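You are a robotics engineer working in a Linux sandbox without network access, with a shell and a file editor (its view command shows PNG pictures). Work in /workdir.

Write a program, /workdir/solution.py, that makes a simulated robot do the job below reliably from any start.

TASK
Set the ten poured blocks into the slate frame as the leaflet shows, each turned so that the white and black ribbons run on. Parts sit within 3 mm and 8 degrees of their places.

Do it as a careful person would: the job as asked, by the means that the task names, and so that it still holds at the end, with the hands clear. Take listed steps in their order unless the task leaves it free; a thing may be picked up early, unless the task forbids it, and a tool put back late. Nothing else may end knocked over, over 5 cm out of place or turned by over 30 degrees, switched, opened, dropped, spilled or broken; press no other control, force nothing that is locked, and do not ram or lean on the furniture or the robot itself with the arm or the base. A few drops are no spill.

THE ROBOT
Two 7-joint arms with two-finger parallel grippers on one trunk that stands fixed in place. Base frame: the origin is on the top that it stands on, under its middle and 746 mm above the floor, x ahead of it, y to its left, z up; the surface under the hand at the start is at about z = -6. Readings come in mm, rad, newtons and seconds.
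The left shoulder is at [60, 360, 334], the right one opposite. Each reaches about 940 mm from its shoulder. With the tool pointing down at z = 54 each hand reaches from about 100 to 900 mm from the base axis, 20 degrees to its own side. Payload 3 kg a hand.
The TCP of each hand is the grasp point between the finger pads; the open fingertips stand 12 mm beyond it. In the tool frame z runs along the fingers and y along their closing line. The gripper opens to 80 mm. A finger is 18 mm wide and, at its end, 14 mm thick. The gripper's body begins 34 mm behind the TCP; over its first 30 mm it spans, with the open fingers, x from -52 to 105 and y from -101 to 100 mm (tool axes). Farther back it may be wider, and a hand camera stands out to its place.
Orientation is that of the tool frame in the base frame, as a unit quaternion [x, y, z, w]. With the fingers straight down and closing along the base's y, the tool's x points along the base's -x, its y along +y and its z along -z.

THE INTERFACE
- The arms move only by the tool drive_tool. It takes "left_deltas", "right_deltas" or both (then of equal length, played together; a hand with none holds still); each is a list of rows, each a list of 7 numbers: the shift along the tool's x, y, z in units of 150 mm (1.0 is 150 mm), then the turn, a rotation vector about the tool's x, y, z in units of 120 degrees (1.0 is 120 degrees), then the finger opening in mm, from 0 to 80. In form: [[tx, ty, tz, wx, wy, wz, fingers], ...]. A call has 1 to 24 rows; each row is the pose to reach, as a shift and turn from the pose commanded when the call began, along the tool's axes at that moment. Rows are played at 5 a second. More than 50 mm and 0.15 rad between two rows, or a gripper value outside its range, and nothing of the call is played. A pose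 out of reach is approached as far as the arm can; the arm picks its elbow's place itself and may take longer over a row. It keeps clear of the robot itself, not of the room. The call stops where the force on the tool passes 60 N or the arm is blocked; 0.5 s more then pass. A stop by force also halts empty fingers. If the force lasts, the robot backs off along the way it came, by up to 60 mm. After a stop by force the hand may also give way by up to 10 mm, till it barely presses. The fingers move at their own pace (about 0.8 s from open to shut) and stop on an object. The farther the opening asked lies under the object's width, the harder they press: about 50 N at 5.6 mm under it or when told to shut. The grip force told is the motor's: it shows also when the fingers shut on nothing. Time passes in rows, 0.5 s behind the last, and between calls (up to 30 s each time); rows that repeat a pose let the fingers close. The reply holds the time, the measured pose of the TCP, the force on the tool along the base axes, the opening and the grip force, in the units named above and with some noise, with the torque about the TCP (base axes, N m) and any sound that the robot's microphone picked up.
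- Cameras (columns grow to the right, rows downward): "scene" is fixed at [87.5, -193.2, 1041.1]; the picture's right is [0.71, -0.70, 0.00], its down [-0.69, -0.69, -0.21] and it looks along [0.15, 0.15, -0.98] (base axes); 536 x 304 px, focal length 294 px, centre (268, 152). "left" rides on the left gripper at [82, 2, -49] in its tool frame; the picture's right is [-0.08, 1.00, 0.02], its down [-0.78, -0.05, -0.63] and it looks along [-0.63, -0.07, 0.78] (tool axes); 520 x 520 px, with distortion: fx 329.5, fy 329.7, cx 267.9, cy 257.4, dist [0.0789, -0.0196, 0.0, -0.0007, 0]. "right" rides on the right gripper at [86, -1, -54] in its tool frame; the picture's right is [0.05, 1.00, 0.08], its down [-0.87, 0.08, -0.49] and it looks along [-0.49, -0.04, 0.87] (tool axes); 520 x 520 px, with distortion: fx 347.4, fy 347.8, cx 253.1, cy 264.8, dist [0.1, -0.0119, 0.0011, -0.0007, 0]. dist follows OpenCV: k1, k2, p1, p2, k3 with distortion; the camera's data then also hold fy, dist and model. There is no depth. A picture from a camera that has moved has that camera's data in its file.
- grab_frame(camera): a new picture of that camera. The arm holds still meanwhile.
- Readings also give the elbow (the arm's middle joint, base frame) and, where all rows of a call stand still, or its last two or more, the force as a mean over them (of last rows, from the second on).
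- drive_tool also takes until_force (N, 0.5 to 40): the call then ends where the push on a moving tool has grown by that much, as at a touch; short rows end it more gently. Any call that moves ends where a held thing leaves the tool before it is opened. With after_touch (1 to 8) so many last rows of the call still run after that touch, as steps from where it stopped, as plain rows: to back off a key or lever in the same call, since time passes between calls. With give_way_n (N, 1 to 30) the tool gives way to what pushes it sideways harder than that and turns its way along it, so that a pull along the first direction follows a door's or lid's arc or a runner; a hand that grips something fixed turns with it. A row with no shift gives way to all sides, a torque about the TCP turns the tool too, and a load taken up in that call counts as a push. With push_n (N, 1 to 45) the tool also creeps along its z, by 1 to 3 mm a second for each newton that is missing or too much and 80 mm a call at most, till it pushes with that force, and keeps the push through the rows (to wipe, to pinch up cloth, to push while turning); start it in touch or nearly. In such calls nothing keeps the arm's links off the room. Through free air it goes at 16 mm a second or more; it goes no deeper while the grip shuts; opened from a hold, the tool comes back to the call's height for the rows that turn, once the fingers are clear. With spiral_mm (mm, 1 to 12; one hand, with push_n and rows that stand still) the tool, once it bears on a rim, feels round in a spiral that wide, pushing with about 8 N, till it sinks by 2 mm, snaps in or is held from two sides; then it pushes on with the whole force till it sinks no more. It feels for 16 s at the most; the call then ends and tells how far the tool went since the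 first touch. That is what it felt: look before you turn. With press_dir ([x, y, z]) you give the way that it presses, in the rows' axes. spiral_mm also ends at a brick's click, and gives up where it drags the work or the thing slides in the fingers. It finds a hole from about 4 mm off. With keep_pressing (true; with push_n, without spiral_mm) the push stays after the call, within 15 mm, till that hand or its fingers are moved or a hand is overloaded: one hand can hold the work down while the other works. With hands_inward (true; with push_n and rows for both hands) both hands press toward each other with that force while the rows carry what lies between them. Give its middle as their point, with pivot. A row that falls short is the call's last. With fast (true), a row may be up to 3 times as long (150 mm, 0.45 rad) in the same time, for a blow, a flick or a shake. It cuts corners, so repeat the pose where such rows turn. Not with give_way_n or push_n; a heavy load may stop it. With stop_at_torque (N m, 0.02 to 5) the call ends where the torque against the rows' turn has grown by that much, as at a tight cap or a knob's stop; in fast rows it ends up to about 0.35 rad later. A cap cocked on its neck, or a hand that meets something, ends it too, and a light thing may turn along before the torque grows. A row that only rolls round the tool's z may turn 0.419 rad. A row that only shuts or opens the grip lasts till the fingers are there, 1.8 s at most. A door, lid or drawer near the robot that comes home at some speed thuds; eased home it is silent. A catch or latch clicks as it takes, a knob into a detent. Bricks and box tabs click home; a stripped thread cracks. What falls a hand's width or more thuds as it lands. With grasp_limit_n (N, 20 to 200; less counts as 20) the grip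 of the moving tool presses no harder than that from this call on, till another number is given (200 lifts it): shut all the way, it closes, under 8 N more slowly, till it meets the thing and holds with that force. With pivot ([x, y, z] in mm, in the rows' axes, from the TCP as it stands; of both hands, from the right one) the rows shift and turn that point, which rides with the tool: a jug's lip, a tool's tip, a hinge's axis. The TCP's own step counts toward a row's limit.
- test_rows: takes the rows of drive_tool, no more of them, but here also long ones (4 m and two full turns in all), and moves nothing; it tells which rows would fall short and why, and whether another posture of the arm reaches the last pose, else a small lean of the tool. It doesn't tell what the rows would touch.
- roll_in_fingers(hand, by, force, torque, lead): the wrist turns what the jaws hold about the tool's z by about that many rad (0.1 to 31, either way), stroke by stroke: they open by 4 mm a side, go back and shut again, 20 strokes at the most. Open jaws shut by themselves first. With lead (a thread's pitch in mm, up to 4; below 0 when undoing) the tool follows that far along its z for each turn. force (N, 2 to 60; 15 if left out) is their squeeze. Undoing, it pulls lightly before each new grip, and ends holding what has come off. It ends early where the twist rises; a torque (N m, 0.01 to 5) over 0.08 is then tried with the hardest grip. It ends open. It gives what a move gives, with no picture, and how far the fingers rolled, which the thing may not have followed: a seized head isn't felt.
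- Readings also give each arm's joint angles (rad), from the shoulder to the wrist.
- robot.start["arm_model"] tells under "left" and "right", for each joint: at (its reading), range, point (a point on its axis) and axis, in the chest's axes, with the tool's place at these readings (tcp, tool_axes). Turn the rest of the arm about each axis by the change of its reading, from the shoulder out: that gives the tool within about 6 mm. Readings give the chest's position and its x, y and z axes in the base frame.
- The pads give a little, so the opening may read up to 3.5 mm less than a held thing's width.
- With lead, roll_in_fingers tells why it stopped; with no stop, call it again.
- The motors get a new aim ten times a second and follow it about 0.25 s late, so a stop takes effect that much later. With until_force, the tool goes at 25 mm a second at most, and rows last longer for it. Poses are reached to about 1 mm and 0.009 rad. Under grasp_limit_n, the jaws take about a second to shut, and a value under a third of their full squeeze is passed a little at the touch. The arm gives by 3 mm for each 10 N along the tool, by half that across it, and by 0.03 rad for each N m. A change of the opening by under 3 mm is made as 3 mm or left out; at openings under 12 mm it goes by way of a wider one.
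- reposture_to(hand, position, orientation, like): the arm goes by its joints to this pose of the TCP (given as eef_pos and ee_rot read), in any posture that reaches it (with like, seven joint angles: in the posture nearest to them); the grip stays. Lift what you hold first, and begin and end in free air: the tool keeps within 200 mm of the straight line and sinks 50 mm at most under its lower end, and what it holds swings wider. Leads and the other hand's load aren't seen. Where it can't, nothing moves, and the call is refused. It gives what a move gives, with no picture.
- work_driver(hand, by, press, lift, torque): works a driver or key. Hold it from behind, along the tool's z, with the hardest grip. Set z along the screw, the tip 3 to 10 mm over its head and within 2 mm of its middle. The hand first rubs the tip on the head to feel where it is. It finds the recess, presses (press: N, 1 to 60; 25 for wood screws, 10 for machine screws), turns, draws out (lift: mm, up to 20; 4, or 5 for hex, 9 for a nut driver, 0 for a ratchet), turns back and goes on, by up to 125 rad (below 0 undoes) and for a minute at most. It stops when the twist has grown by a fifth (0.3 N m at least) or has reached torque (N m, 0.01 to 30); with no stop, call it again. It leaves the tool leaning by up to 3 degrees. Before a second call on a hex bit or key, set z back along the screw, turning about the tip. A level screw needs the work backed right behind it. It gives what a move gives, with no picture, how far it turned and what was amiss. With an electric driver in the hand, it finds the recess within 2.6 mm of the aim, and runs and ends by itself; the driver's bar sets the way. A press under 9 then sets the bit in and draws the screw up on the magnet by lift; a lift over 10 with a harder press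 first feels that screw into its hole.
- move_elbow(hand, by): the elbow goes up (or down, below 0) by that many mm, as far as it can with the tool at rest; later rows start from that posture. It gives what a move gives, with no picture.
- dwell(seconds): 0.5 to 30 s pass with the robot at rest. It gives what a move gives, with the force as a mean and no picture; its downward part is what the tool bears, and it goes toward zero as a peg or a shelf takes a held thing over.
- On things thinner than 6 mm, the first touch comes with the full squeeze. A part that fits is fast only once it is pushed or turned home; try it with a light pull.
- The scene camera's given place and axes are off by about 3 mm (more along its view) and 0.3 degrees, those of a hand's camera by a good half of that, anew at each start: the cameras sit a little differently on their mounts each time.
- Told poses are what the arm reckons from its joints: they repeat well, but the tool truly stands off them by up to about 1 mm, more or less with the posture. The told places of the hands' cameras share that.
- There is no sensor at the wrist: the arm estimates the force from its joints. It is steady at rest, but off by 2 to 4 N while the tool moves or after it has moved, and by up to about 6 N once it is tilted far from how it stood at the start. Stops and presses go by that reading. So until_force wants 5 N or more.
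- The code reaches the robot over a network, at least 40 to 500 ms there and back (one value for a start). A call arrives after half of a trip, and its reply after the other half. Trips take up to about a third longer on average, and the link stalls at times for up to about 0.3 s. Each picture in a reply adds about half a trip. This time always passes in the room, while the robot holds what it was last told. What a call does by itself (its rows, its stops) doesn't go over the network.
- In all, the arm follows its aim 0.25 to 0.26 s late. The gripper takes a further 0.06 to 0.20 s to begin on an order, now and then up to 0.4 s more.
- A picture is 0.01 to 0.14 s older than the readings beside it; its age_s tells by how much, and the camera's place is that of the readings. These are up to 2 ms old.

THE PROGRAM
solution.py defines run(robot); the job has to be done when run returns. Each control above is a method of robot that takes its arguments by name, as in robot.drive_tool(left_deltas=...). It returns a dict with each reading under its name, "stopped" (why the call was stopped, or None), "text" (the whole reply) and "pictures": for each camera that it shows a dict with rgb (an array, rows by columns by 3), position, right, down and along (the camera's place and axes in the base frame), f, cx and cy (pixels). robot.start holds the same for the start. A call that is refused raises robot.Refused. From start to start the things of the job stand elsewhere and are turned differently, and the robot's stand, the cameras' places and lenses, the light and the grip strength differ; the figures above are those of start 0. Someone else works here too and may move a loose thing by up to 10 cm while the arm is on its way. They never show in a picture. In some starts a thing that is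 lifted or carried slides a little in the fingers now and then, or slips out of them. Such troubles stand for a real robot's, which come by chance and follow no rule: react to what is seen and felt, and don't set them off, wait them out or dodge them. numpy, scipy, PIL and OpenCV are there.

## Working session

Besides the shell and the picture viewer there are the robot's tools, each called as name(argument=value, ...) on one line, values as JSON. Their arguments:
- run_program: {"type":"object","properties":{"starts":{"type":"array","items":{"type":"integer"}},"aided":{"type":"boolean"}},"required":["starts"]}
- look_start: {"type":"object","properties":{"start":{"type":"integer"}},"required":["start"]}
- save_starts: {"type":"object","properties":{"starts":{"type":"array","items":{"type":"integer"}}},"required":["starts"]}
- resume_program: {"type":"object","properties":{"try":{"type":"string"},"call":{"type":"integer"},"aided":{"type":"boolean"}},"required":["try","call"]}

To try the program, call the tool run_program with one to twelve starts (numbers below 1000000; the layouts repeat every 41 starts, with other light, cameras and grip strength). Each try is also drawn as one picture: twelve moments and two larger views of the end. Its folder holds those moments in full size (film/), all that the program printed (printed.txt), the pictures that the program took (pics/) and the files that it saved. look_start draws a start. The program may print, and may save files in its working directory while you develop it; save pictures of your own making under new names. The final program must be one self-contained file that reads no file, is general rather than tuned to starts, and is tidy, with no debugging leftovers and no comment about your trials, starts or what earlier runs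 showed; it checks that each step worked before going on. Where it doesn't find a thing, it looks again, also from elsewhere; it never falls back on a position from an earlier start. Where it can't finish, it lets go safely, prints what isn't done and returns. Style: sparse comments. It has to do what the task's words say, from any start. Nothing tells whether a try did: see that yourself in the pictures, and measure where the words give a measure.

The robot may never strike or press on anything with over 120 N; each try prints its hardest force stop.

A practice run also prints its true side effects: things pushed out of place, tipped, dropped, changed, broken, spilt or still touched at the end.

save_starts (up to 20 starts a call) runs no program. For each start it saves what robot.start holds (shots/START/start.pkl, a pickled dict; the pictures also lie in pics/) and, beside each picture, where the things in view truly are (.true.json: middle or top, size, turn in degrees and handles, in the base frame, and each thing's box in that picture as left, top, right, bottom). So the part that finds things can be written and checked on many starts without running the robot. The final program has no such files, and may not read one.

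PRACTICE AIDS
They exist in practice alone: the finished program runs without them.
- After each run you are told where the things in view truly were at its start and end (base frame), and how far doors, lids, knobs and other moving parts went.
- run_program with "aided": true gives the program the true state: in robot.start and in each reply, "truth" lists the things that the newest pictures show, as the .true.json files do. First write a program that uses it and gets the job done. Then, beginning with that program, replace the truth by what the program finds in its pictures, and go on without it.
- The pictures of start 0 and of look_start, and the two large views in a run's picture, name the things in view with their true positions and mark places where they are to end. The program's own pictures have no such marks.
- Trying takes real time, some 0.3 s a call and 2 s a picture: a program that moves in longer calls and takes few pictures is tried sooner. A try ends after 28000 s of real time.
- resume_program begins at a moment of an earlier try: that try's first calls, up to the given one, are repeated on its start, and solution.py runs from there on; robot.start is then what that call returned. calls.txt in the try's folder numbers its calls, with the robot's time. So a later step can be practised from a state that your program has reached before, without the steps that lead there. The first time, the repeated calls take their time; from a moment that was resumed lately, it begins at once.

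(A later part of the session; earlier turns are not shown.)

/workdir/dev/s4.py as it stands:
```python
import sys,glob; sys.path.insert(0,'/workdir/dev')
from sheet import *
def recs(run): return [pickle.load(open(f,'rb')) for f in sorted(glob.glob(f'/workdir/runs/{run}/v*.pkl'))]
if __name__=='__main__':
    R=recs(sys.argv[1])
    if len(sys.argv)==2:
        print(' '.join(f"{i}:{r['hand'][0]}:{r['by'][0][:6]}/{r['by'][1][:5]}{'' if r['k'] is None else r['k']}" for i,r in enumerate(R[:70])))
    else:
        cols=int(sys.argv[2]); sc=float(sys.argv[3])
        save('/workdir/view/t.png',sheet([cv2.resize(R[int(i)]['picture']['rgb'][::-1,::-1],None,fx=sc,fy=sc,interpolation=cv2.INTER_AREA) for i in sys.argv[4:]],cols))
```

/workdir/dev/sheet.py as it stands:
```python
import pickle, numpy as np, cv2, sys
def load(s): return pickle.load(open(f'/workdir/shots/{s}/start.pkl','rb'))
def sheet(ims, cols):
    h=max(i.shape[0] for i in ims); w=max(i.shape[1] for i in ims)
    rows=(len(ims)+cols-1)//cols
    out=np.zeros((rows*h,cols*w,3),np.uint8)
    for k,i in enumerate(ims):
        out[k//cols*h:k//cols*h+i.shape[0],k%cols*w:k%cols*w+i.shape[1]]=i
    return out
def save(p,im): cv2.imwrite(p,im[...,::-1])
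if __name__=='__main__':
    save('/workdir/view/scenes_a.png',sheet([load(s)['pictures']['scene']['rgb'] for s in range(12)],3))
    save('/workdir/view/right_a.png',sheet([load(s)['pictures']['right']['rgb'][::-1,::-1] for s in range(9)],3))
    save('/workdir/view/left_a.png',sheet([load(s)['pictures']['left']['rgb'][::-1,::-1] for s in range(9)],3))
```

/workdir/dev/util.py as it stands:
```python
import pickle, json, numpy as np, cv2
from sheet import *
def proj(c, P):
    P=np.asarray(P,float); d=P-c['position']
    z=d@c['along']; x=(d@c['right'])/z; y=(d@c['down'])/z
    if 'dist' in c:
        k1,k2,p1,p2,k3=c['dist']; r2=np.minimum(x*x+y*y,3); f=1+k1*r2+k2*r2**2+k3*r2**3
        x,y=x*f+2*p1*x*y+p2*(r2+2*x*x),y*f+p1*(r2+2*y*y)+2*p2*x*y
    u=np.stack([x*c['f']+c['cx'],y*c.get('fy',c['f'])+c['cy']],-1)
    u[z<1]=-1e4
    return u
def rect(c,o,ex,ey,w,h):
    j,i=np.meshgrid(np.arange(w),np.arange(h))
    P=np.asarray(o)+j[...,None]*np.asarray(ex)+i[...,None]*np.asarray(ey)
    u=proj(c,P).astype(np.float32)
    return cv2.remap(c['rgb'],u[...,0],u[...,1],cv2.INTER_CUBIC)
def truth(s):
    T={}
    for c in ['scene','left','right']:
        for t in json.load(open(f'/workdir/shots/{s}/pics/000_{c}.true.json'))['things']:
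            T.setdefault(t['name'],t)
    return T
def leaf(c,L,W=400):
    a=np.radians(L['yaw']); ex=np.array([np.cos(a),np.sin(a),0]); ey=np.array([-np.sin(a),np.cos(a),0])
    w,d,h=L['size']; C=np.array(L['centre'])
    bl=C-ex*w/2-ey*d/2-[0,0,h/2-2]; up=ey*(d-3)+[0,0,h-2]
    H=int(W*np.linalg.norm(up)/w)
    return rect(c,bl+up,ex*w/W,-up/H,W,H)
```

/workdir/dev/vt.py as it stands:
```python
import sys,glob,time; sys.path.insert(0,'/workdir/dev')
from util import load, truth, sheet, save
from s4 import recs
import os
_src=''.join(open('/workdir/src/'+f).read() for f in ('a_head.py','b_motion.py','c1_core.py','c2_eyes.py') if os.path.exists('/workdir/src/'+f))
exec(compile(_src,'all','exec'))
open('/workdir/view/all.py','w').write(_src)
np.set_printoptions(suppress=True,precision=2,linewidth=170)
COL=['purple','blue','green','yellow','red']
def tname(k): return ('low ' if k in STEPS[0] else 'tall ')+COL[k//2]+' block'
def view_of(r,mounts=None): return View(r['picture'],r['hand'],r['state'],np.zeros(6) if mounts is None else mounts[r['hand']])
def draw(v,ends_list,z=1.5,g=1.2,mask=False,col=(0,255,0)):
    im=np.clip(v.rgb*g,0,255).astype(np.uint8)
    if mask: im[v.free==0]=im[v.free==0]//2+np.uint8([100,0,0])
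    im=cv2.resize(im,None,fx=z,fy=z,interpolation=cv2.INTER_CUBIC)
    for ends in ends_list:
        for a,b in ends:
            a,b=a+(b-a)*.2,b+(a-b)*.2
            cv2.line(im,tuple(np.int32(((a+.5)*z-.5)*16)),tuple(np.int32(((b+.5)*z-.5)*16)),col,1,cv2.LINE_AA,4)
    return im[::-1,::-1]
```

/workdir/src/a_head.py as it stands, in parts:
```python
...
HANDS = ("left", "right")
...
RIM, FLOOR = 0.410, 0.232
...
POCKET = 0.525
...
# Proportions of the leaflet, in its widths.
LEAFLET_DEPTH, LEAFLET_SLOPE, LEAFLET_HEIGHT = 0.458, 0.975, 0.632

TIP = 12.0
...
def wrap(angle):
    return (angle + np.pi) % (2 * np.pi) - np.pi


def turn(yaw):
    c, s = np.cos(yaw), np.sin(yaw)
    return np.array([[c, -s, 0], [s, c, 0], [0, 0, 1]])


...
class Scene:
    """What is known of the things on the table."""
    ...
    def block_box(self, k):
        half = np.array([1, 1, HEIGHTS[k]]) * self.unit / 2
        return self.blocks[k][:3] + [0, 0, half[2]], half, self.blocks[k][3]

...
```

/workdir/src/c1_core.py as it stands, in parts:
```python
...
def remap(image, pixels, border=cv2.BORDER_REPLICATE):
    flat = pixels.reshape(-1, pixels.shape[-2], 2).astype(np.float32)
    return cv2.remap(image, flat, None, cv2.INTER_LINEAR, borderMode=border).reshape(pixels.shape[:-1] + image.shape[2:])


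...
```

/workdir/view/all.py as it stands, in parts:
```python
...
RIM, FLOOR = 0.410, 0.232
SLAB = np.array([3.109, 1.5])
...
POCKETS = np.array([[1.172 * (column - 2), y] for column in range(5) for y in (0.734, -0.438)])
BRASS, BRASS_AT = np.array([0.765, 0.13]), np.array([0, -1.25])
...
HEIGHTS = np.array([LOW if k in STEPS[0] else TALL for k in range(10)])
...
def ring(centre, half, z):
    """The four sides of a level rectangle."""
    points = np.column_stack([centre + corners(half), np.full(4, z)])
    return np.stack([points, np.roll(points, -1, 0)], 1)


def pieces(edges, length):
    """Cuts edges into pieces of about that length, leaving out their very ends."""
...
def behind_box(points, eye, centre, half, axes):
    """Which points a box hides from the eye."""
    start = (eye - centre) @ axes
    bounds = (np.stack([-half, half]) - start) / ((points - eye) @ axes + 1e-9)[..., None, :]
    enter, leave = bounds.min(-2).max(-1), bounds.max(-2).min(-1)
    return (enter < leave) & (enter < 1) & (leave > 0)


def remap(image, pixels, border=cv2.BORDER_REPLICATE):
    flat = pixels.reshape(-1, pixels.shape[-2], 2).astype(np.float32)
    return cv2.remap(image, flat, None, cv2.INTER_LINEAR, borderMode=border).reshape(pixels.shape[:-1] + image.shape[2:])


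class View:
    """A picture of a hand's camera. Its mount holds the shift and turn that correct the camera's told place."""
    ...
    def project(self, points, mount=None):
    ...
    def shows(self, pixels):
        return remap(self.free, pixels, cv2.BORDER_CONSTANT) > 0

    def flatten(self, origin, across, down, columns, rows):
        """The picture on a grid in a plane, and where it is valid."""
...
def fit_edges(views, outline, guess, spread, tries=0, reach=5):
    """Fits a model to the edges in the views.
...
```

View /workdir/view/t.png

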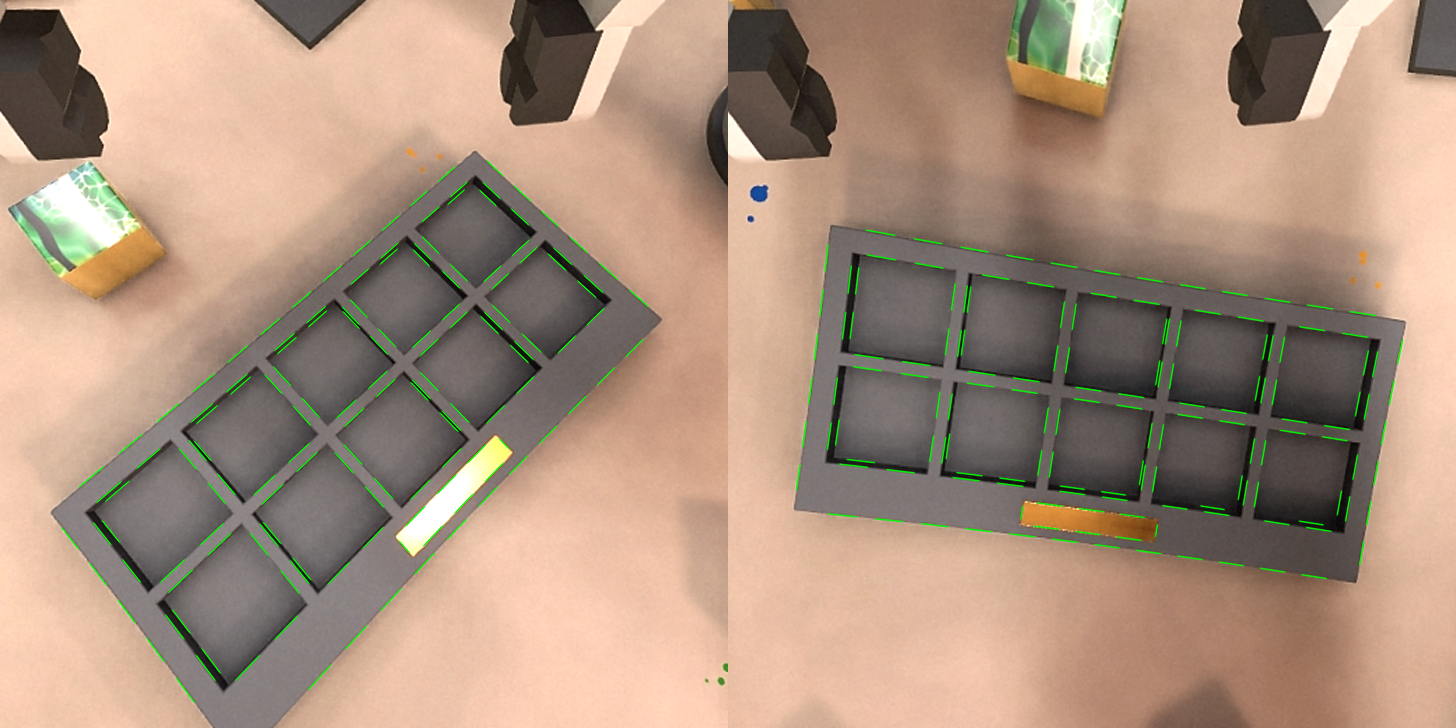

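```bash
cd /workdir && sed -i 's/^RIM, FLOOR = .*/RIM, FLOOR = 0.406, 0.234/; s/^POCKET = .*/POCKET = 0.523/; s/^BRASS, BRASS_AT = .*/BRASS, BRASS_AT, BRASS_TOP = np.array([0.76, 0.129]), np.array([0, -1.241]), 0.431/' src/a_head.py && cat > dev/t3.py <<'EOF'
from vt import *
ims=[]
for run,ii in (('010_start6',(4,0)),('010_start33',(4,1))):
    R=recs(run); L=R[0]['truth']['leaflet']; a=np.radians(L['yaw']); w=L['size'][0]; print(L['size'],L['foot_top_z'],R[0]['truth']['slate frame']['foot_top_z'])
    o=np.r_[np.array(L['centre'][:2])-turn(a)[:2,1]*L['size'][1]/2,R[0]['truth']['slate frame']['foot_top_z'][0]]
    ex=turn(a)[:,0]; up=turn(a)@[0,np.cos(LEAFLET_SLOPE),np.sin(LEAFLET_SLOPE)]
    for i in ii:
        v=view_of(R[i])
        if i==4: im,ok=v.flatten(o+0.35*w*up-0.05*w*ex,ex*w/1250,-up*w/1250,750,500)
        else: im,ok=v.flatten(o+0.82*w*up-0.55*w*ex,ex*w/600,-up*w/600,660,520)
        ims.append(np.clip(im*ok[...,None]*1.5,0,255).astype(np.uint8))
save('/workdir/view/t.png',sheet(ims,2))
EOF
cd dev && python t3.py
```

```text
[438.0, 201.0, 277.0] [-2.0, 275.0] [-2.0, 18.0]
[418.0, 192.0, 264.0] [-5.0, 259.0] [-5.0, 14.0]
```

View /workdir/view/t.png

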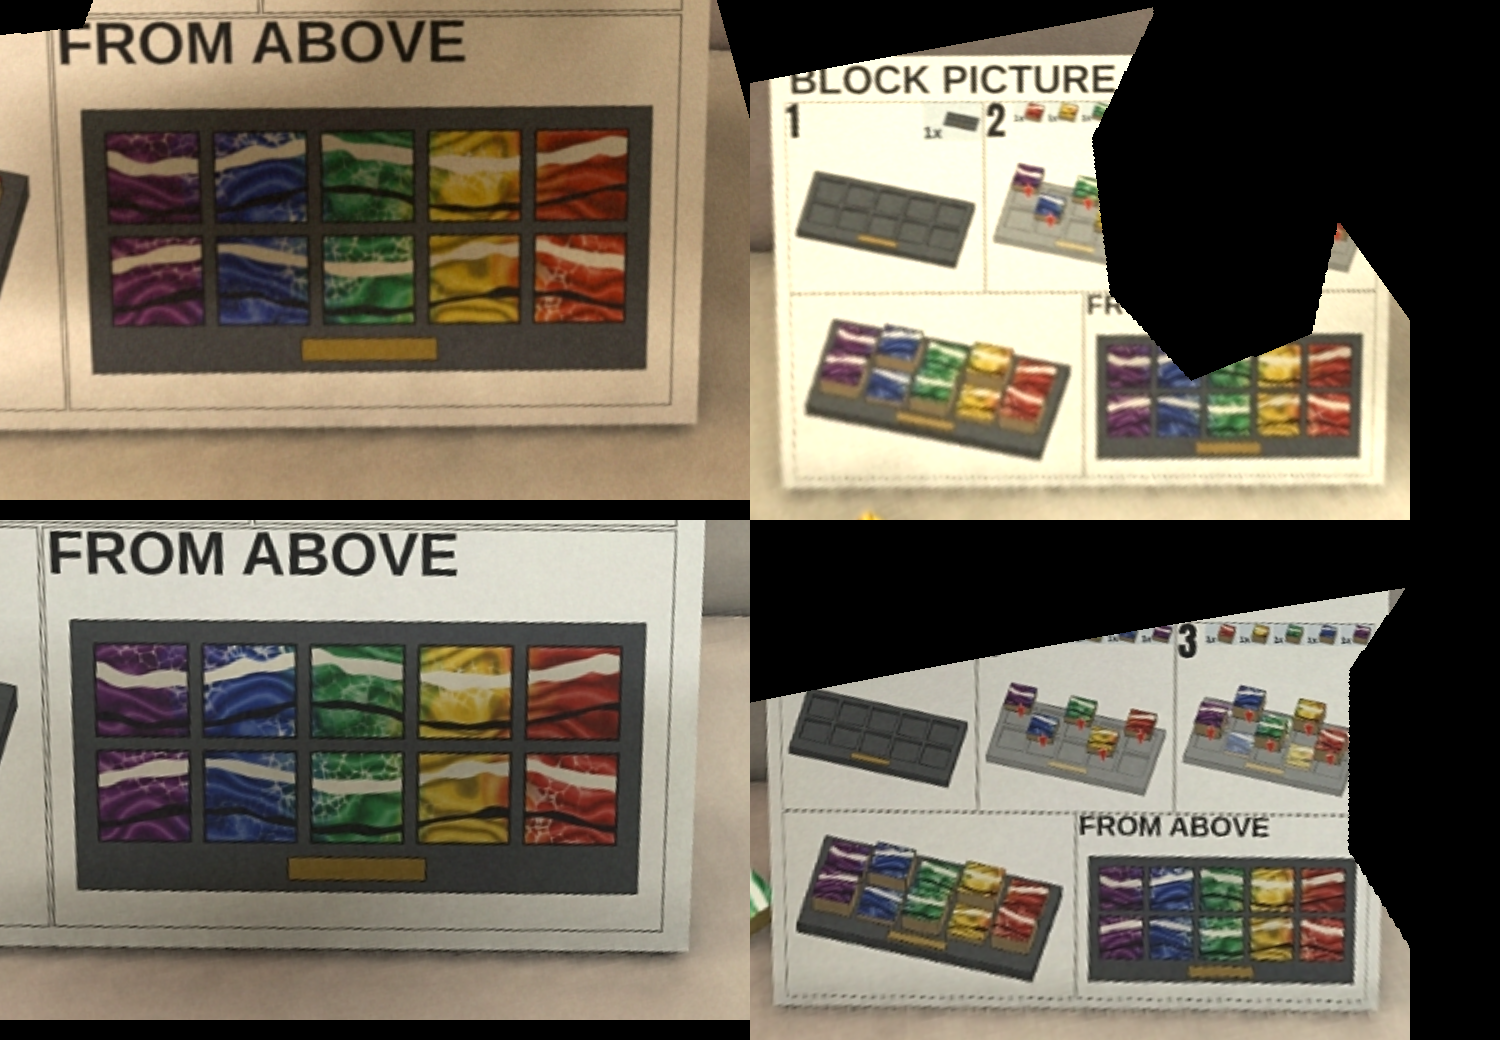

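```bash
cd /workdir && cat > dev/t4.py <<'EOF'
from vt import *
PAN=pieces(np.concatenate([ring(0,SLAB,0),ring(BRASS_AT,BRASS,0)]+[ring(p,0.495,0) for p in POCKETS]),1)
for run in ('007_start0','010_start1','010_start6','010_start33','010_start34'):
    R=recs(run)[:5]; L=R[0]['truth']['leaflet']; a=np.radians(L['yaw']); w=L['size'][0]; F=R[0]['truth']['slate frame']; tz=(sum(F['foot_top_z'])-RIM*F['size'][0]/6.218)/2
    o=np.r_[np.array(L['centre'][:2])-turn(a)[:2,1]*L['size'][1]/2,tz]
    V=[view_of(r) for r in R][::-1]
    def place(p):
        A=turn(p[3])@Rotation.from_rotvec([p[4],0,0]).as_matrix()
        return PAN@A.T*p[5]+p[:3]
    g=np.r_[o+turn(a)@[0.2375,0.158*np.cos(1.0),0.158*np.sin(1.0)]*w,a,1.05,0.0733*w]
    p,s=fit_edges(V[:1],lambda p:[V[0].project(place(p))],g,np.r_[4,4,4,.03,.05,.3],4000,20)
    M=[v.shows(v.project(place(p))).all(1) for v in V]
    out=lambda p:[v.project(place(p)[m]) for v,m in zip(V,M)]
    p,s2=fit_edges(V,out,p,np.r_[4,4,4,.03,.05,.5],2000,8)
    np.set_printoptions(precision=4)
    print(run,'%.2f %.2f'%(s,s2),(p[:3]-o)@turn(a)/w,p[3]-a,p[4],p[5]/w)
save('/workdir/view/t.png',sheet([draw(v,[e],1.4,1.3) for v,e in zip(V,out(p))][:1],2))
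EOF
cd dev && python t4.py
```

```text
007_start0 0.67 0.44 [0.2406 0.0988 0.1224] -0.0016460851547750455 1.040995761761296 0.0740569431341685
010_start1 0.69 0.48 [0.2393 0.0816 0.1351] -0.004754204268360596 1.0409114139292588 0.07244198965949673
010_start6 0.67 0.57 [0.2451 0.0832 0.1364] 0.007334953585127479 1.0490704154415158 0.07095511194640648
010_start33 0.65 0.59 [0.2352 0.0738 0.1457] -0.006840835738163742 1.0630586962554642 0.07078882625646085
010_start34 0.67 0.61 [0.244  0.0695 0.1461] 0.010464305573375299 1.0512076151302334 0.07042645667507053
```

```bash
cd /workdir && python - <<'EOF'
p='src/a_head.py'; s=open(p).read()
s=s.replace("LEAFLET_DEPTH, LEAFLET_SLOPE, LEAFLET_HEIGHT = 0.458, 0.975, 0.632\n","""LEAFLET_DEPTH, LEAFLET_SLOPE, LEAFLET_HEIGHT = 0.468, np.pi / 3, 0.632
PANEL_AT, PANEL_UNIT = np.array([0.24, 0.1675]), 0.0706  # its view from above, and a block's width there
""")
open(p,'w').write(s)
EOF
cat > src/c2_eyes.py <<'EOF'


# ---------------------------------------------------------------- finding things

SLAB_INSIDE = np.array(list(product(np.linspace(-2.95, 2.95, 7), (-1.36, -0.6, 0.4, 1.36))))
SLAB_AROUND = pieces(ring(0, SLAB + 0.2, 0), 0.8).mean(1)[:, :2]
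PANEL_EDGES = pieces(np.concatenate([ring(0, SLAB, 0), ring(BRASS_AT, BRASS, 0)]
                                    + [ring(pocket, 0.495, 0) for pocket in POCKETS]), 0.8)[..., :2]
TOP_EDGES = pieces(np.concatenate([ring(0, SLAB, RIM), ring(BRASS_AT, BRASS, BRASS_TOP)]
                                  + [ring(pocket, POCKET, RIM) for pocket in POCKETS]), 0.35)
FOOT_EDGES = pieces(ring(0, SLAB, 0), 0.35)
FLOOR_EDGES = pieces(ring(0, POCKET, FLOOR), 0.35)
ROUNDING = 0.007


def on_leaflet(points, leaflets, table):
    """Where points of the view from above lie, for one leaflet (x, y, yaw, width) or an array of them."""
    x, y, yaw, width = np.moveaxis(leaflets, -1, 0)[..., None]
    side, up = (PANEL_AT + PANEL_UNIT * points).T
    side, back, up = side * width, up * width * np.cos(LEAFLET_SLOPE), up * width * np.sin(LEAFLET_SLOPE)
    return np.stack([x + side * np.cos(yaw) - back * np.sin(yaw), y + side * np.sin(yaw) + back * np.cos(yaw), table + up], -1)


def on_frame(points, frames, table):
    """Where points of the frame's top lie, for an array of frames (x, y, yaw, block width)."""
    x, y, yaw, unit = np.moveaxis(frames, -1, 0)[..., None]
    side, back = points[:, 0] * unit, points[:, 1] * unit
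    return np.stack([x + side * np.cos(yaw) - back * np.sin(yaw), y + side * np.sin(yaw) + back * np.cos(yaw),
                     table + RIM * unit + 0 * side], -1)


def find_slabs(views, place, size, yaws):
    """Likely places (x, y, yaw, size) of a dark slab on light ground. place(points, places) lays its points out."""
    points = np.vstack([SLAB_INSIDE, SLAB_AROUND])
    pattern = np.r_[-np.ones(len(SLAB_INSIDE)), np.ones(len(SLAB_AROUND))].astype(np.float32)
    whiteness = [cv2.GaussianBlur(view.log.min(-1), None, 1.5) for view in views]

    def rate(middles):
        places = middles.copy()
        places[:, :2] = 2 * middles[:, :2] - place(np.zeros((1, 2)), middles)[:, 0, :2]
        laid, total = place(points, places), 0
        for view, image in zip(views, whiteness):
            pixels = view.project(laid)
            seen = view.shows(pixels)
            count = seen.sum(1, keepdims=True) + 1e-3
            a, b = (seen * (values - (seen * values).sum(1, keepdims=True) / count) for values in (remap(image, pixels), pattern))
            likeness = (a * b).sum(1) / np.sqrt(((a * a).sum(1) + 0.3) * ((b * b).sum(1) + 1))
            total = total + np.maximum(likeness - 0.2, 0) ** 2 * seen.mean(1) ** 2
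        return total, places

    grid = np.array(list(product(np.arange(100, 900, 15.0), np.arange(-600, 700, 15.0), [0], [size])))
    spots = np.column_stack([grid[:, :2], np.full(len(grid), place(np.zeros((1, 2)), grid[:1])[0, 0, 2])])
    darker = np.zeros(len(grid), bool)
    for view, image in zip(views, whiteness):
        contrast = cv2.GaussianBlur(image, None, 45) - cv2.GaussianBlur(image, None, 10)
        pixels = view.project(spots[:, None])
        darker |= ((remap(contrast, pixels) > 0.1) & view.shows(pixels))[:, 0]
    if not darker.any():
        return []
    middles = np.concatenate([grid[darker] + [0, 0, yaw, 0] for yaw in yaws])
    scores = np.concatenate([rate(part)[0] for part in np.array_split(middles, len(middles) // 2000 + 1)])
    random, found = np.random.default_rng(0), []
    for _ in range(6):
        best = middles[scores.argmax()]
        scores[np.linalg.norm(middles[:, :2] - best[:2], axis=1) < 45] = 0
        for share in (1, 0.6, 0.3, 0.15):
            trials = np.vstack([best, best + random.normal(0, share, (250, 4)) * [8, 8, 0.1, 0.05 * size]])
            trials[:, 3] = np.clip(trials[:, 3], 0.85 * size, 1.15 * size)
            rated, places = rate(trials)
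            best = trials[rated.argmax()]
        found.append(places[rated.argmax()])
    return found


class Eyes:
    def __init__(self, robot, scene):
        self.robot, self.scene = robot, scene
        self.mounts = {hand: np.zeros(6) for hand in HANDS}
        self.faces = None

    def take(self, hand, state):
        return View(self.robot.grab_frame(camera=hand)["pictures"][hand], hand, state, self.mounts[hand])

    # ---- the leaflet

    def fit_leaflet(self, views, guess, spread):
        def lay(leaflet):
            return on_leaflet(PANEL_EDGES.reshape(-1, 2), leaflet[:4], self.scene.table + leaflet[4]).reshape(-1, 2, 3)

        guess = np.append(guess, 0)
        front = turn(guess[2]) @ [0, -np.sin(LEAFLET_SLOPE), np.cos(LEAFLET_SLOPE)]
        sight = [view.eye - lay(guess)[0, 0] for view in views]
        views = [view for view, way in zip(views, sight) if way @ front > 0.3 * np.linalg.norm(way)]
        seen = [view.shows(view.project(lay(guess))).all(1) for view in views]
        if sum(part.mean() for part in seen) < 0.6:
            return guess, 0.0
        return fit_edges(views, lambda leaflet: [view.project(lay(leaflet)[part]) for view, part in zip(views, seen)],
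                         guess, spread, 3000, 10)

    def find_leaflet(self, views):
        table = self.scene.table
        guesses = find_slabs(views, lambda points, places: on_leaflet(points, places, table), 420, np.arange(-3.4, 0.3, 0.2))
        fits = [self.fit_leaflet(views, guess, np.array([3, 3, 0.04, 8, 3])) for guess in guesses]
        self.dbg = fits
        leaflet, support = max(fits, key=lambda fit: fit[1], default=(None, 0))
        if support > 0.3:
            self.scene.leaflet = leaflet[:4]
        return support > 0.3

    # ---- the frame

    def hidden(self, view, points, without=None):
        covered = ~view.shows(view.project(points))
        for k in self.scene.blocks:
            if k != without:
                centre, half, yaw = self.scene.block_box(k)
                covered |= behind_box(points, view.eye, centre, half + 2.5, turn(yaw))
        return covered

    def frame_edges(self, view, frame):
        """The visible pieces of a frame (x, y, z, yaw, block width), in its own axes."""
        eye = (view.eye - frame[:3]) @ turn(frame[3]) / frame[4]
        foot = ~behind_box(FOOT_EDGES, eye, np.array([0, 0, RIM / 2]), np.append(SLAB - 0.005, RIM / 2), np.eye(3)).any(1)
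        edges = [TOP_EDGES, FOOT_EDGES[foot]]
        for pocket in np.column_stack([POCKETS, np.zeros(10)]):
            at_rim = FLOOR_EDGES + (eye - pocket - FLOOR_EDGES) * (RIM - FLOOR) / (eye[2] - FLOOR)
            edges.append(pocket + FLOOR_EDGES[np.abs(at_rim[..., :2]).max((1, 2)) < POCKET - 0.03])
        edges = np.concatenate(edges)
        return edges[~self.hidden(view, self.lay(edges, frame)).any(1)]

    @staticmethod
    def lay(edges, frame):
        return edges @ turn(frame[3]).T * frame[4] + frame[:3]

    def fit_frame(self, views, guess, spread, reach):
        edges = [self.frame_edges(view, guess) for view in views]
        return fit_edges(views, lambda frame: [view.project(self.lay(part, frame)) for view, part in zip(views, edges)],
                         guess, spread, 1500, reach)

    def find_frame(self, views):
        scene = self.scene
        guesses = find_slabs(views, lambda points, places: on_frame(points, places, scene.table), scene.unit, np.arange(0, np.pi, 0.2))
        fits = [self.fit_frame(views, np.array([x, y, scene.table, yaw + way_round, unit]), np.array([3, 3, 3, 0.03, 1]), 8)
                for x, y, yaw, unit in guesses[:4] for way_round in (0, np.pi)]
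        self.dbg = fits
        frame, support = max(fits, key=lambda fit: fit[1], default=(None, 0))
        if support > 0.3:
            scene.frame, scene.table, scene.unit = frame[[0, 1, 3]], frame[2], frame[4]
        return support > 0.3
EOF
cat > dev/t5.py <<'EOF'
from vt import *
for run in sys.argv[1:] or ('007_start0','010_start1','010_start6','010_start33','010_start34'):
    R=recs(run)[:5]; L=R[0]['truth']['leaflet']; a=np.radians(L['yaw']); w=L['size'][0]; F=R[0]['truth']['slate frame']; tz=(sum(F['foot_top_z'])-RIM*F['size'][0]/6.218)/2
    o=np.r_[np.array(L['centre'][:2])-turn(a)[:2,1]*(L['size'][1]/2+.012*w),a,w]
    V=[view_of(r) for r in R]; E=Eyes(None,Scene()); t0=time.time()
    E.find_leaflet(V[:2]); t1=time.time()
    print(run,'leaflet %.1fs'%(t1-t0),E.scene.leaflet is not None and E.scene.leaflet-o,np.array([f[1] for f in E.dbg]))
    E.find_frame(V[:4]); S=E.scene
    print('     frame %.1fs'%(time.time()-t1),S.frame is not None and np.r_[S.frame[:2]-F['centre'][:2],wrap(S.frame[2]-np.radians(F['yaw'])),S.table-tz,S.unit-F['size'][0]/6.218],np.array([f[1] for f in E.dbg]))
EOF
cd dev && python t5.py
```

```text
007_start0 leaflet 0.4s [ 3.78 -3.55 -0.   -1.43] [0.64 0.37 0.38 0.37 0.27 0.37]
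     frame 1.1s [0.11 2.62 0.01 3.66 0.09] [0.49 0.7  0.4  0.58 0.31 0.29 0.28 0.29]
010_start1 leaflet 0.3s [ 0.84 -1.44 -0.01 -2.8 ] [0.34 0.54 0.27 0.26 0.4  0.28]
     frame 0.9s False [0.22 0.23 0.24 0.24 0.24 0.24 0.21 0.23]
010_start6 leaflet 0.4s [ 1.78 -5.52  0.01 -2.53] [0.63 0.34 0.26 0.4  0.34 0.27]
     frame 1.2s [28.25 12.53 -3.13 -0.23 -8.87] [0.49 0.45 0.33 0.32 0.36 0.33 0.27 0.25]
010_start33 leaflet 0.4s [ 1.22  2.85 -0.01 -0.97] [0.6  0.36 0.27 0.38 0.35 0.19]
     frame 1.1s [ 1.31  0.98 -0.01  3.13 -0.35] [0.54 0.82 0.22 0.22 0.38 0.49 0.23 0.23]
010_start34 leaflet 0.4s [-1.07 -1.84  0.01 -1.26] [0.63 0.29 0.21 0.34 0.32 0.16]
     frame 0.9s [-2.84 -1.52  0.01  1.27  0.19] [0.55 0.8  0.43 0.6  0.39 0.62 0.3  0.33]
```

```bash
cd /workdir && python dev/s4.py 010_start1 4 0.75 0 1 2 3
```

```text
(no output)
```

View /workdir/view/t.png

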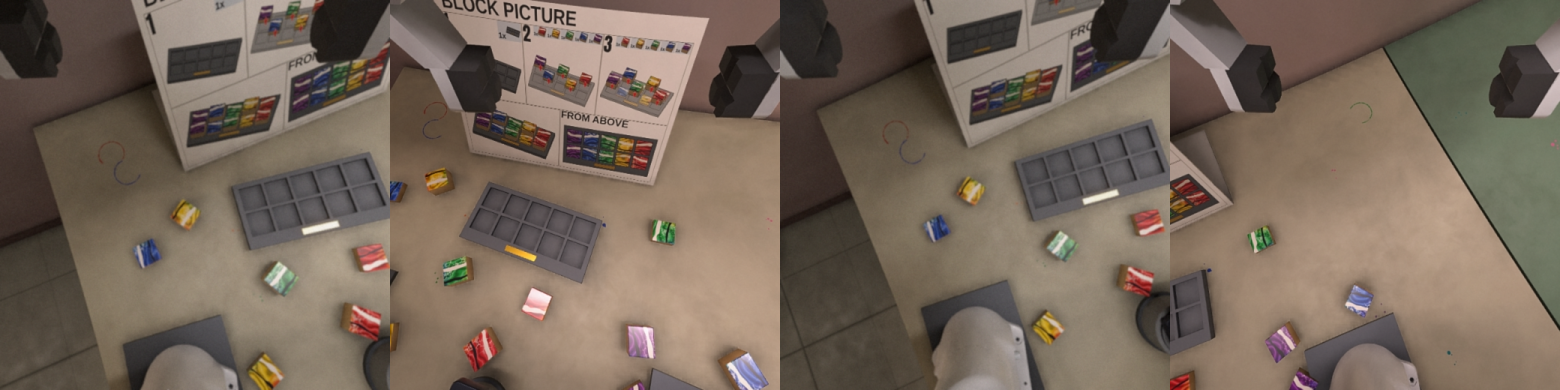

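```bash
cd /workdir && python - <<'EOF'
p='src/c2_eyes.py'; s=open(p).read()
s=s.replace('''def find_slabs(views, place, size, yaws):''','''def find_slabs(views, lightness, place, size, yaws, hidden):''')
s=s.replace("whiteness = [cv2.GaussianBlur(view.log.min(-1), None, 1.5) for view in views]","images = [cv2.GaussianBlur(lightness(view.log), None, 1.5) for view in views]").replace("whiteness","images")
s=s.replace('''        pixels = view.project(spots[:, None])
        darker |= ((remap(contrast, pixels) > 0.1) & view.shows(pixels))[:, 0]''','''        darker |= (remap(contrast, view.project(spots)) > 0.06) & ~hidden(view, spots)''')
s=s.replace('''        guesses = find_slabs(views, lambda points, places: on_leaflet(points, places, table), 420, np.arange(-3.4, 0.3, 0.2))''','''        guesses = find_slabs(views, lambda log: log.min(-1), lambda points, places: on_leaflet(points, places, table),
                             420, np.arange(-3.4, 0.3, 0.2), self.hidden)''')
s=s.replace('''        guesses = find_slabs(views, lambda points, places: on_frame(points, places, scene.table), scene.unit, np.arange(0, np.pi, 0.2))''','''        guesses = find_slabs(views, lambda log: log[..., 0], lambda points, places: on_frame(points, places, scene.table),
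                             scene.unit, np.arange(0, np.pi, 0.2), self.hidden)''')
s=s.replace('''        covered = ~view.shows(view.project(points))
''','''        covered = ~view.shows(view.project(points))
        if self.scene.leaflet is not None:
            x, y, yaw, width = self.scene.leaflet
            axes = Rotation.from_euler("xz", [LEAFLET_SLOPE, yaw]).as_matrix()
            half = np.array([0.5, 0.37, 0.005]) * width
            covered |= behind_box(points, view.eye, [x, y, self.scene.table] + axes[:, 1] * half[1], half, axes)
''')
s=s.replace("support > 0.3:\n            self.scene.leaflet","support > 0.45:\n            self.scene.leaflet").replace("leaflet[:4]\n        return support > 0.3","leaflet[:4]\n        return support > 0.45")
s+='''
    def calibrate(self, views):
        """Fits the frame's place and size together with both cameras' mounts."""
        scene = self.scene
        frame, _ = self.fit_frame(views, self.frame_guess(), np.array([3, 3, 3, 0.02, 0.8]), 14)
        edges = [self.frame_edges(view, frame) for view in views]

        def outline(values):
            mounts = dict(zip(HANDS, values[5:17].reshape(2, 6)))
            return [view.project(self.lay(part, values) + slack, mounts[view.hand])
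                    for view, part, slack in zip(views, edges, values[17:].reshape(-1, 3))]

        values = np.r_[frame, *self.mounts.values(), np.zeros(3 * len(views))]
        spread = np.r_[3, 3, 3, 0.02, 1, np.tile([1.2, 1.2, 1.2, 0.002, 0.002, 0.002], 2), np.full(3 * len(views), 0.35)]
        values, support = fit_edges(views, outline, values, spread, reach=6)
        self.dbg = support
        if support < 0.65:
            return False
        scene.frame, scene.table, scene.unit = values[[0, 1, 3]], values[2], values[4]
        for mount, value in zip(self.mounts.values(), values[5:17].reshape(2, 6)):
            mount[:] = value
        return True

    def frame_guess(self):
        x, y, yaw = self.scene.frame
        return np.array([x, y, self.scene.table, yaw, self.scene.unit])

    # ---- the blocks

    def read_leaflet(self, view):
        """Cuts each block's face out of the leaflet's view from above, and turns it all ways round."""
        spread = np.array([4, 4, 0.03, 8, 0.7])
        leaflet, _ = self.fit_leaflet([view], self.scene.leaflet, 1.5 * spread)
        leaflet, support = self.fit_leaflet([view], leaflet[:4], spread)
        self.dbg = support
        disc = np.concatenate([DISC @ turn(yaw)[:2, :2] for yaw in FACE_YAWS])
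        pixels = view.project(np.array([on_leaflet(pocket + disc, leaflet[:4], self.scene.table + leaflet[4]) for pocket in POCKETS]))
        if support < 0.5 or not view.shows(pixels).all():
            return False
        step = np.median(np.linalg.norm(np.diff(pixels[0], axis=0), axis=1))
        faces = remap(cv2.GaussianBlur(view.rgb, None, 0.4 * step), pixels).reshape(-1, len(DISC), 3)
        self.faces = patterns(faces).reshape(10, len(FACE_YAWS), -1)
        self.scene.leaflet = leaflet[:4]
        return True

    def sightings(self, view, ks, low, high, lift=0.0):
        """Where the faces of these blocks show between two corners: (likeness, number, x, y, z, yaw) each."""
        scene, found = self.scene, []
        step = scene.unit / FACE_STEPS
        columns, rows = np.int32((np.asarray(high) - low) / step)
        offsets = np.int32(np.round(DISC * FACE_STEPS))
        disc = np.zeros((FACE_STEPS, FACE_STEPS), np.uint8)
        disc[tuple((offsets + FACE_STEPS // 2).T)] = 1
        for height in set(HEIGHTS[ks]):
            origin = np.append(low, scene.table + lift + height * scene.unit)
            image, valid = view.flatten(origin, np.array([step, 0, 0]), np.array([0, step, 0]), columns, rows)
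            detail = cv2.blur(np.abs(image - cv2.blur(image, (7, 7))).mean(-1), (9, 9)) / cv2.blur(image.mean(-1) + 10, (9, 9))
            y, x = np.nonzero(cv2.erode(np.uint8(valid), disc, borderValue=0) & (detail > 0.03))
            spots = origin + np.column_stack([x, y, 0 * x]) * step
            sight = view.eye - spots
            usable = (sight[:, 2] > 0.35 * np.linalg.norm(sight, axis=1)) & ~self.behind_leaflet(view, spots)
            x, y, spots = x[usable], y[usable], spots[usable]
            if not len(x):
                continue
            patches = patterns(image[y[:, None] + offsets[:, 1], x[:, None] + offsets[:, 0]])
            for k in (k for k in ks if HEIGHTS[k] == height):
                likeness = patches @ self.faces[k].T
                best, yaws = likeness.max(1), FACE_YAWS[likeness.argmax(1)]
                for _ in range(2):
                    i = best.argmax()
                    found.append((best[i], k, *spots[i, :2], scene.table + lift, yaws[i]))
                    best[np.linalg.norm(spots - spots[i], axis=1) < scene.unit] = -1
        return sorted(found, reverse=True)

    def behind_leaflet(self, view, points):
        if self.scene.leaflet is None:
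            return np.zeros(points.shape[:-1], bool)
        x, y, yaw, width = self.scene.leaflet
        axes = Rotation.from_euler("xz", [LEAFLET_SLOPE, yaw]).as_matrix()
        half = np.array([0.5, 0.37, 0.005]) * width
        return behind_box(points, view.eye, [x, y, self.scene.table] + axes[:, 1] * half[1], half, axes)
'''
a=s.index("        covered = ~view.shows(view.project(points))"); b=s.index("        for k in self.scene.blocks:")
s=s[:a]+"        covered = ~view.shows(view.project(points)) | self.behind_leaflet(view, points)\n"+s[b:]
s=s.replace('''ROUNDING = 0.007
''','''ROUNDING = 0.007

# A block's face is compared on a disc of points, which fits on it at any turn.
FACE_STEPS, FACE_YAWS = 15, np.arange(36) * np.pi / 18
DISC = np.array([(x, y) for y in range(-7, 8) for x in range(-7, 8) if x * x + y * y <= 50]) / FACE_STEPS
SHADING = np.linalg.qr(np.column_stack([np.tile(np.eye(3), (len(DISC), 1)), np.repeat(DISC, 3, 0)]))[0].astype(np.float32)


def patterns(faces):
    """Faces as unit vectors, free of their mean colour and of a slope in brightness."""
    faces = faces.reshape(len(faces), -1)
    faces = faces - faces @ SHADING @ SHADING.T
    return faces / (np.linalg.norm(faces, axis=1, keepdims=True) + 1e-3)
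''')
open(p,'w').write(s)
p='src/c1_core.py'; s=open(p).read()
s=s.replace('''    flat = pixels.reshape(-1, pixels.shape[-2], 2).astype(np.float32)
    return cv2.remap(image, flat, None, cv2.INTER_LINEAR, borderMode=border).reshape(pixels.shape[:-1] + image.shape[2:])''','''    count = pixels.size // 2
    table = np.resize(pixels.astype(np.float32), (count // 500 + 1, 500, 2))
    values = cv2.remap(image, table, None, cv2.INTER_LINEAR, borderMode=border)
    return values.reshape(-1, *image.shape[2:])[:count].reshape(pixels.shape[:-1] + image.shape[2:])''')
open(p,'w').write(s)
EOF
cat > dev/t5.py <<'EOF'
from vt import *
def setup(run,verbose=True):
    R=recs(run); L=R[0]['truth']['leaflet']; a=np.radians(L['yaw']); w=L['size'][0]; F=R[0]['truth']['slate frame']; tz=(sum(F['foot_top_z'])-RIM*F['size'][0]/6.218)/2
    o=np.r_[np.array(L['centre'][:2])-turn(a)[:2,1]*(L['size'][1]/2+.012*w),a,w]
    E=Eyes(None,Scene()); V=[view_of(r,E.mounts) for r in R];  t0=time.time(); S=E.scene
    pr=print if verbose else lambda *a:0
    fe=lambda: S.frame is not None and np.r_[S.frame[:2]-F['centre'][:2],wrap(S.frame[2]-np.radians(F['yaw'])),S.table-tz,S.unit-F['size'][0]/6.218]
    E.find_leaflet(V[:2]); t1=time.time()
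    pr(run,'leaflet %.1fs'%(t1-t0),E.scene.leaflet is not None and E.scene.leaflet-o,np.array([f[1] for f in E.dbg]))
    E.find_frame(V[:4])
    pr('     frame %.1fs'%(time.time()-t1),fe(),np.array([f[1] for f in E.dbg]))
    C=[v for v,r in zip(V,R) if r['by'][1]=='calibrate']
    t1=time.time(); ok=E.calibrate(C); pr('     calib %.1fs'%(time.time()-t1),len(C),ok,'%.2f'%E.dbg,fe(),E.mounts['left']*[1,1,1,1e3,1e3,1e3],E.mounts['right']*[1,1,1,1e3,1e3,1e3])
    ok=E.read_leaflet(V[4]); pr('     read',ok,'%.2f'%E.dbg,S.leaflet-o)
    return R,V,E
if __name__=='__main__':
  for run in sys.argv[1:] or ('007_start0','010_start1','010_start6','010_start33','010_start34'):
    R,V,E=setup(run); t1=time.time()
    al=[(*f,i) for i,v in enumerate(V[:9]) if i!=4 for f in E.sightings(v,list(range(10)),(-100,-560),(900,720))]
    line=''
    for k in range(10):
        t=R[3]['truth'][tname(k)]; good=[];bad=[]
        for f in al:
            if f[1]==k:
                (good if np.linalg.norm(np.array(f[2:4])-t['centre'][:2])<10 and abs(wrap(f[5]-np.radians(t['yaw'])))<.3 else bad).append(f[0])
        line+=' %d:%.2f(%d)/%.2f'%(k,max(good,default=0),sum(g>.7 for g in good),max(bad,default=0))
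    print('     %.1fs'%(time.time()-t1),line)
EOF
cd dev && python t5.py
```

```text
007_start0 leaflet 0.5s [ 3.78 -3.55 -0.   -1.43] [0.64 0.37 0.38 0.37 0.27 0.37]
     frame 1.2s [ 0.84 -2.03  0.01 -3.71  0.31] [0.49 0.8  0.37 0.53 0.3  0.41 0.28 0.28]
     calib 0.2s 4 True 0.92 [-0.51  0.2   0.01 -0.67 -0.32] [0. 0. 0. 0. 0. 0.] [-0.48  1.85  0.09  1.22 -2.22  0.05]
     read True 0.71 [ 3.1  -1.22 -0.   -3.91]
     1.4s  0:0.93(3)/0.81 1:0.85(2)/0.80 2:0.92(5)/0.77 3:0.92(3)/0.77 4:0.94(3)/0.70 5:0.94(3)/0.79 6:0.96(2)/0.75 7:0.94(3)/0.58 8:0.94(3)/0.81 9:0.91(2)/0.76
010_start1 leaflet 0.5s [ 0.84 -1.44 -0.01 -2.8 ] [0.34 0.54 0.27 0.26 0.4  0.28]
     frame 1.0s [ 1.86 -1.76  0.    4.13 -0.  ] [0.51 0.69 0.22 0.24 0.25 0.27 0.35 0.45]
     calib 0.4s 8 True 0.87 [ 0.74  0.22 -0.   -0.46  0.43] [-0.12  0.19 -1.29 -0.89 -1.54 -4.28] [-0.94 -0.89  1.24  1.26 -0.27  3.33]
     read True 0.71 [ 1.    1.53 -0.    3.3 ]
     1.1s  0:0.00(0)/0.83 1:0.85(2)/0.80 2:0.91(2)/0.78 3:0.89(2)/0.75 4:0.93(2)/0.75 5:0.95(3)/0.80 6:0.96(3)/0.74 7:0.90(2)/0.59 8:0.93(5)/0.78 9:0.94(3)/0.79
010_start6 leaflet 0.5s [ 1.78 -5.52  0.01 -2.53] [0.63 0.34 0.26 0.4  0.3  0.27]
     frame 1.3s [31.02 37.39  0.01 -4.94  0.31] [0.49 0.45 0.49 0.46 0.39 0.58 0.37 0.34]
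     calib 0.4s 8 True 0.65 [33.51 44.37  0.01 -0.55 -0.06] [-1.09  0.58 -0.54 -0.78  0.86 -0.66] [-1.23 -0.31  0.54 -0.38 -2.66  0.2 ]
     read True 0.71 [ 0.71 -2.37  0.01 -2.61]
     1.2s  0:0.96(2)/0.83 1:0.93(2)/0.80 2:0.90(2)/0.79 3:0.97(4)/0.79 4:0.90(2)/0.71 5:0.93(5)/0.79 6:0.96(2)/0.76 7:0.90(5)/0.61 8:0.95(2)/0.83 9:0.94(1)/0.79
010_start33 leaflet 0.4s [ 1.22  2.85 -0.01 -0.97] [0.6  0.36 0.27 0.38 0.35 0.19]
     frame 1.1s [ 1.33  0.97 -0.01  3.11 -0.35] [0.54 0.82 0.51 0.4  0.45 0.62 0.52 0.31]
     calib 0.4s 8 True 0.90 [ 0.82 -0.4  -0.01 -0.14 -0.13] [-0.36  1.13  0.82 -1.1   1.12 -0.96] [ 0.92  0.07 -0.94 -0.23  1.8   0.49]
     read True 0.70 [ 2.67  1.2  -0.01  0.18]
     1.1s  0:0.93(2)/0.84 1:0.89(2)/0.81 2:0.94(3)/0.80 3:0.78(2)/0.79 4:0.91(2)/0.71 5:0.97(3)/0.80 6:0.95(5)/0.75 7:0.91(2)/0.64 8:0.90(2)/0.84 9:0.94(3)/0.82
010_start34 leaflet 0.5s [-1.07 -1.84  0.01 -1.26] [0.63 0.29 0.21 0.34 0.19 0.32]
     frame 0.9s [-2.84 -1.52  0.01  1.26  0.19] [0.55 0.8  0.39 0.55 0.39 0.62 0.29 0.42]
     calib 0.3s 6 True 0.87 [ 0.25 -0.41  0.01  0.86 -0.17] [-1.09 -0.93 -1.76  3.03  0.08 -0.47] [-0.04  0.74  1.56 -1.03  1.19  1.41]
     read True 0.70 [ 1.3  -1.33  0.01 -2.18]
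     1.0s  0:0.95(3)/0.83 1:0.93(3)/0.78 2:0.84(2)/0.73 3:0.90(4)/0.76 4:0.92(2)/0.73 5:0.97(2)/0.81 6:0.91(3)/0.74 7:0.88(3)/0.66 8:0.96(3)/0.83 9:0.94(4)/0.80
```

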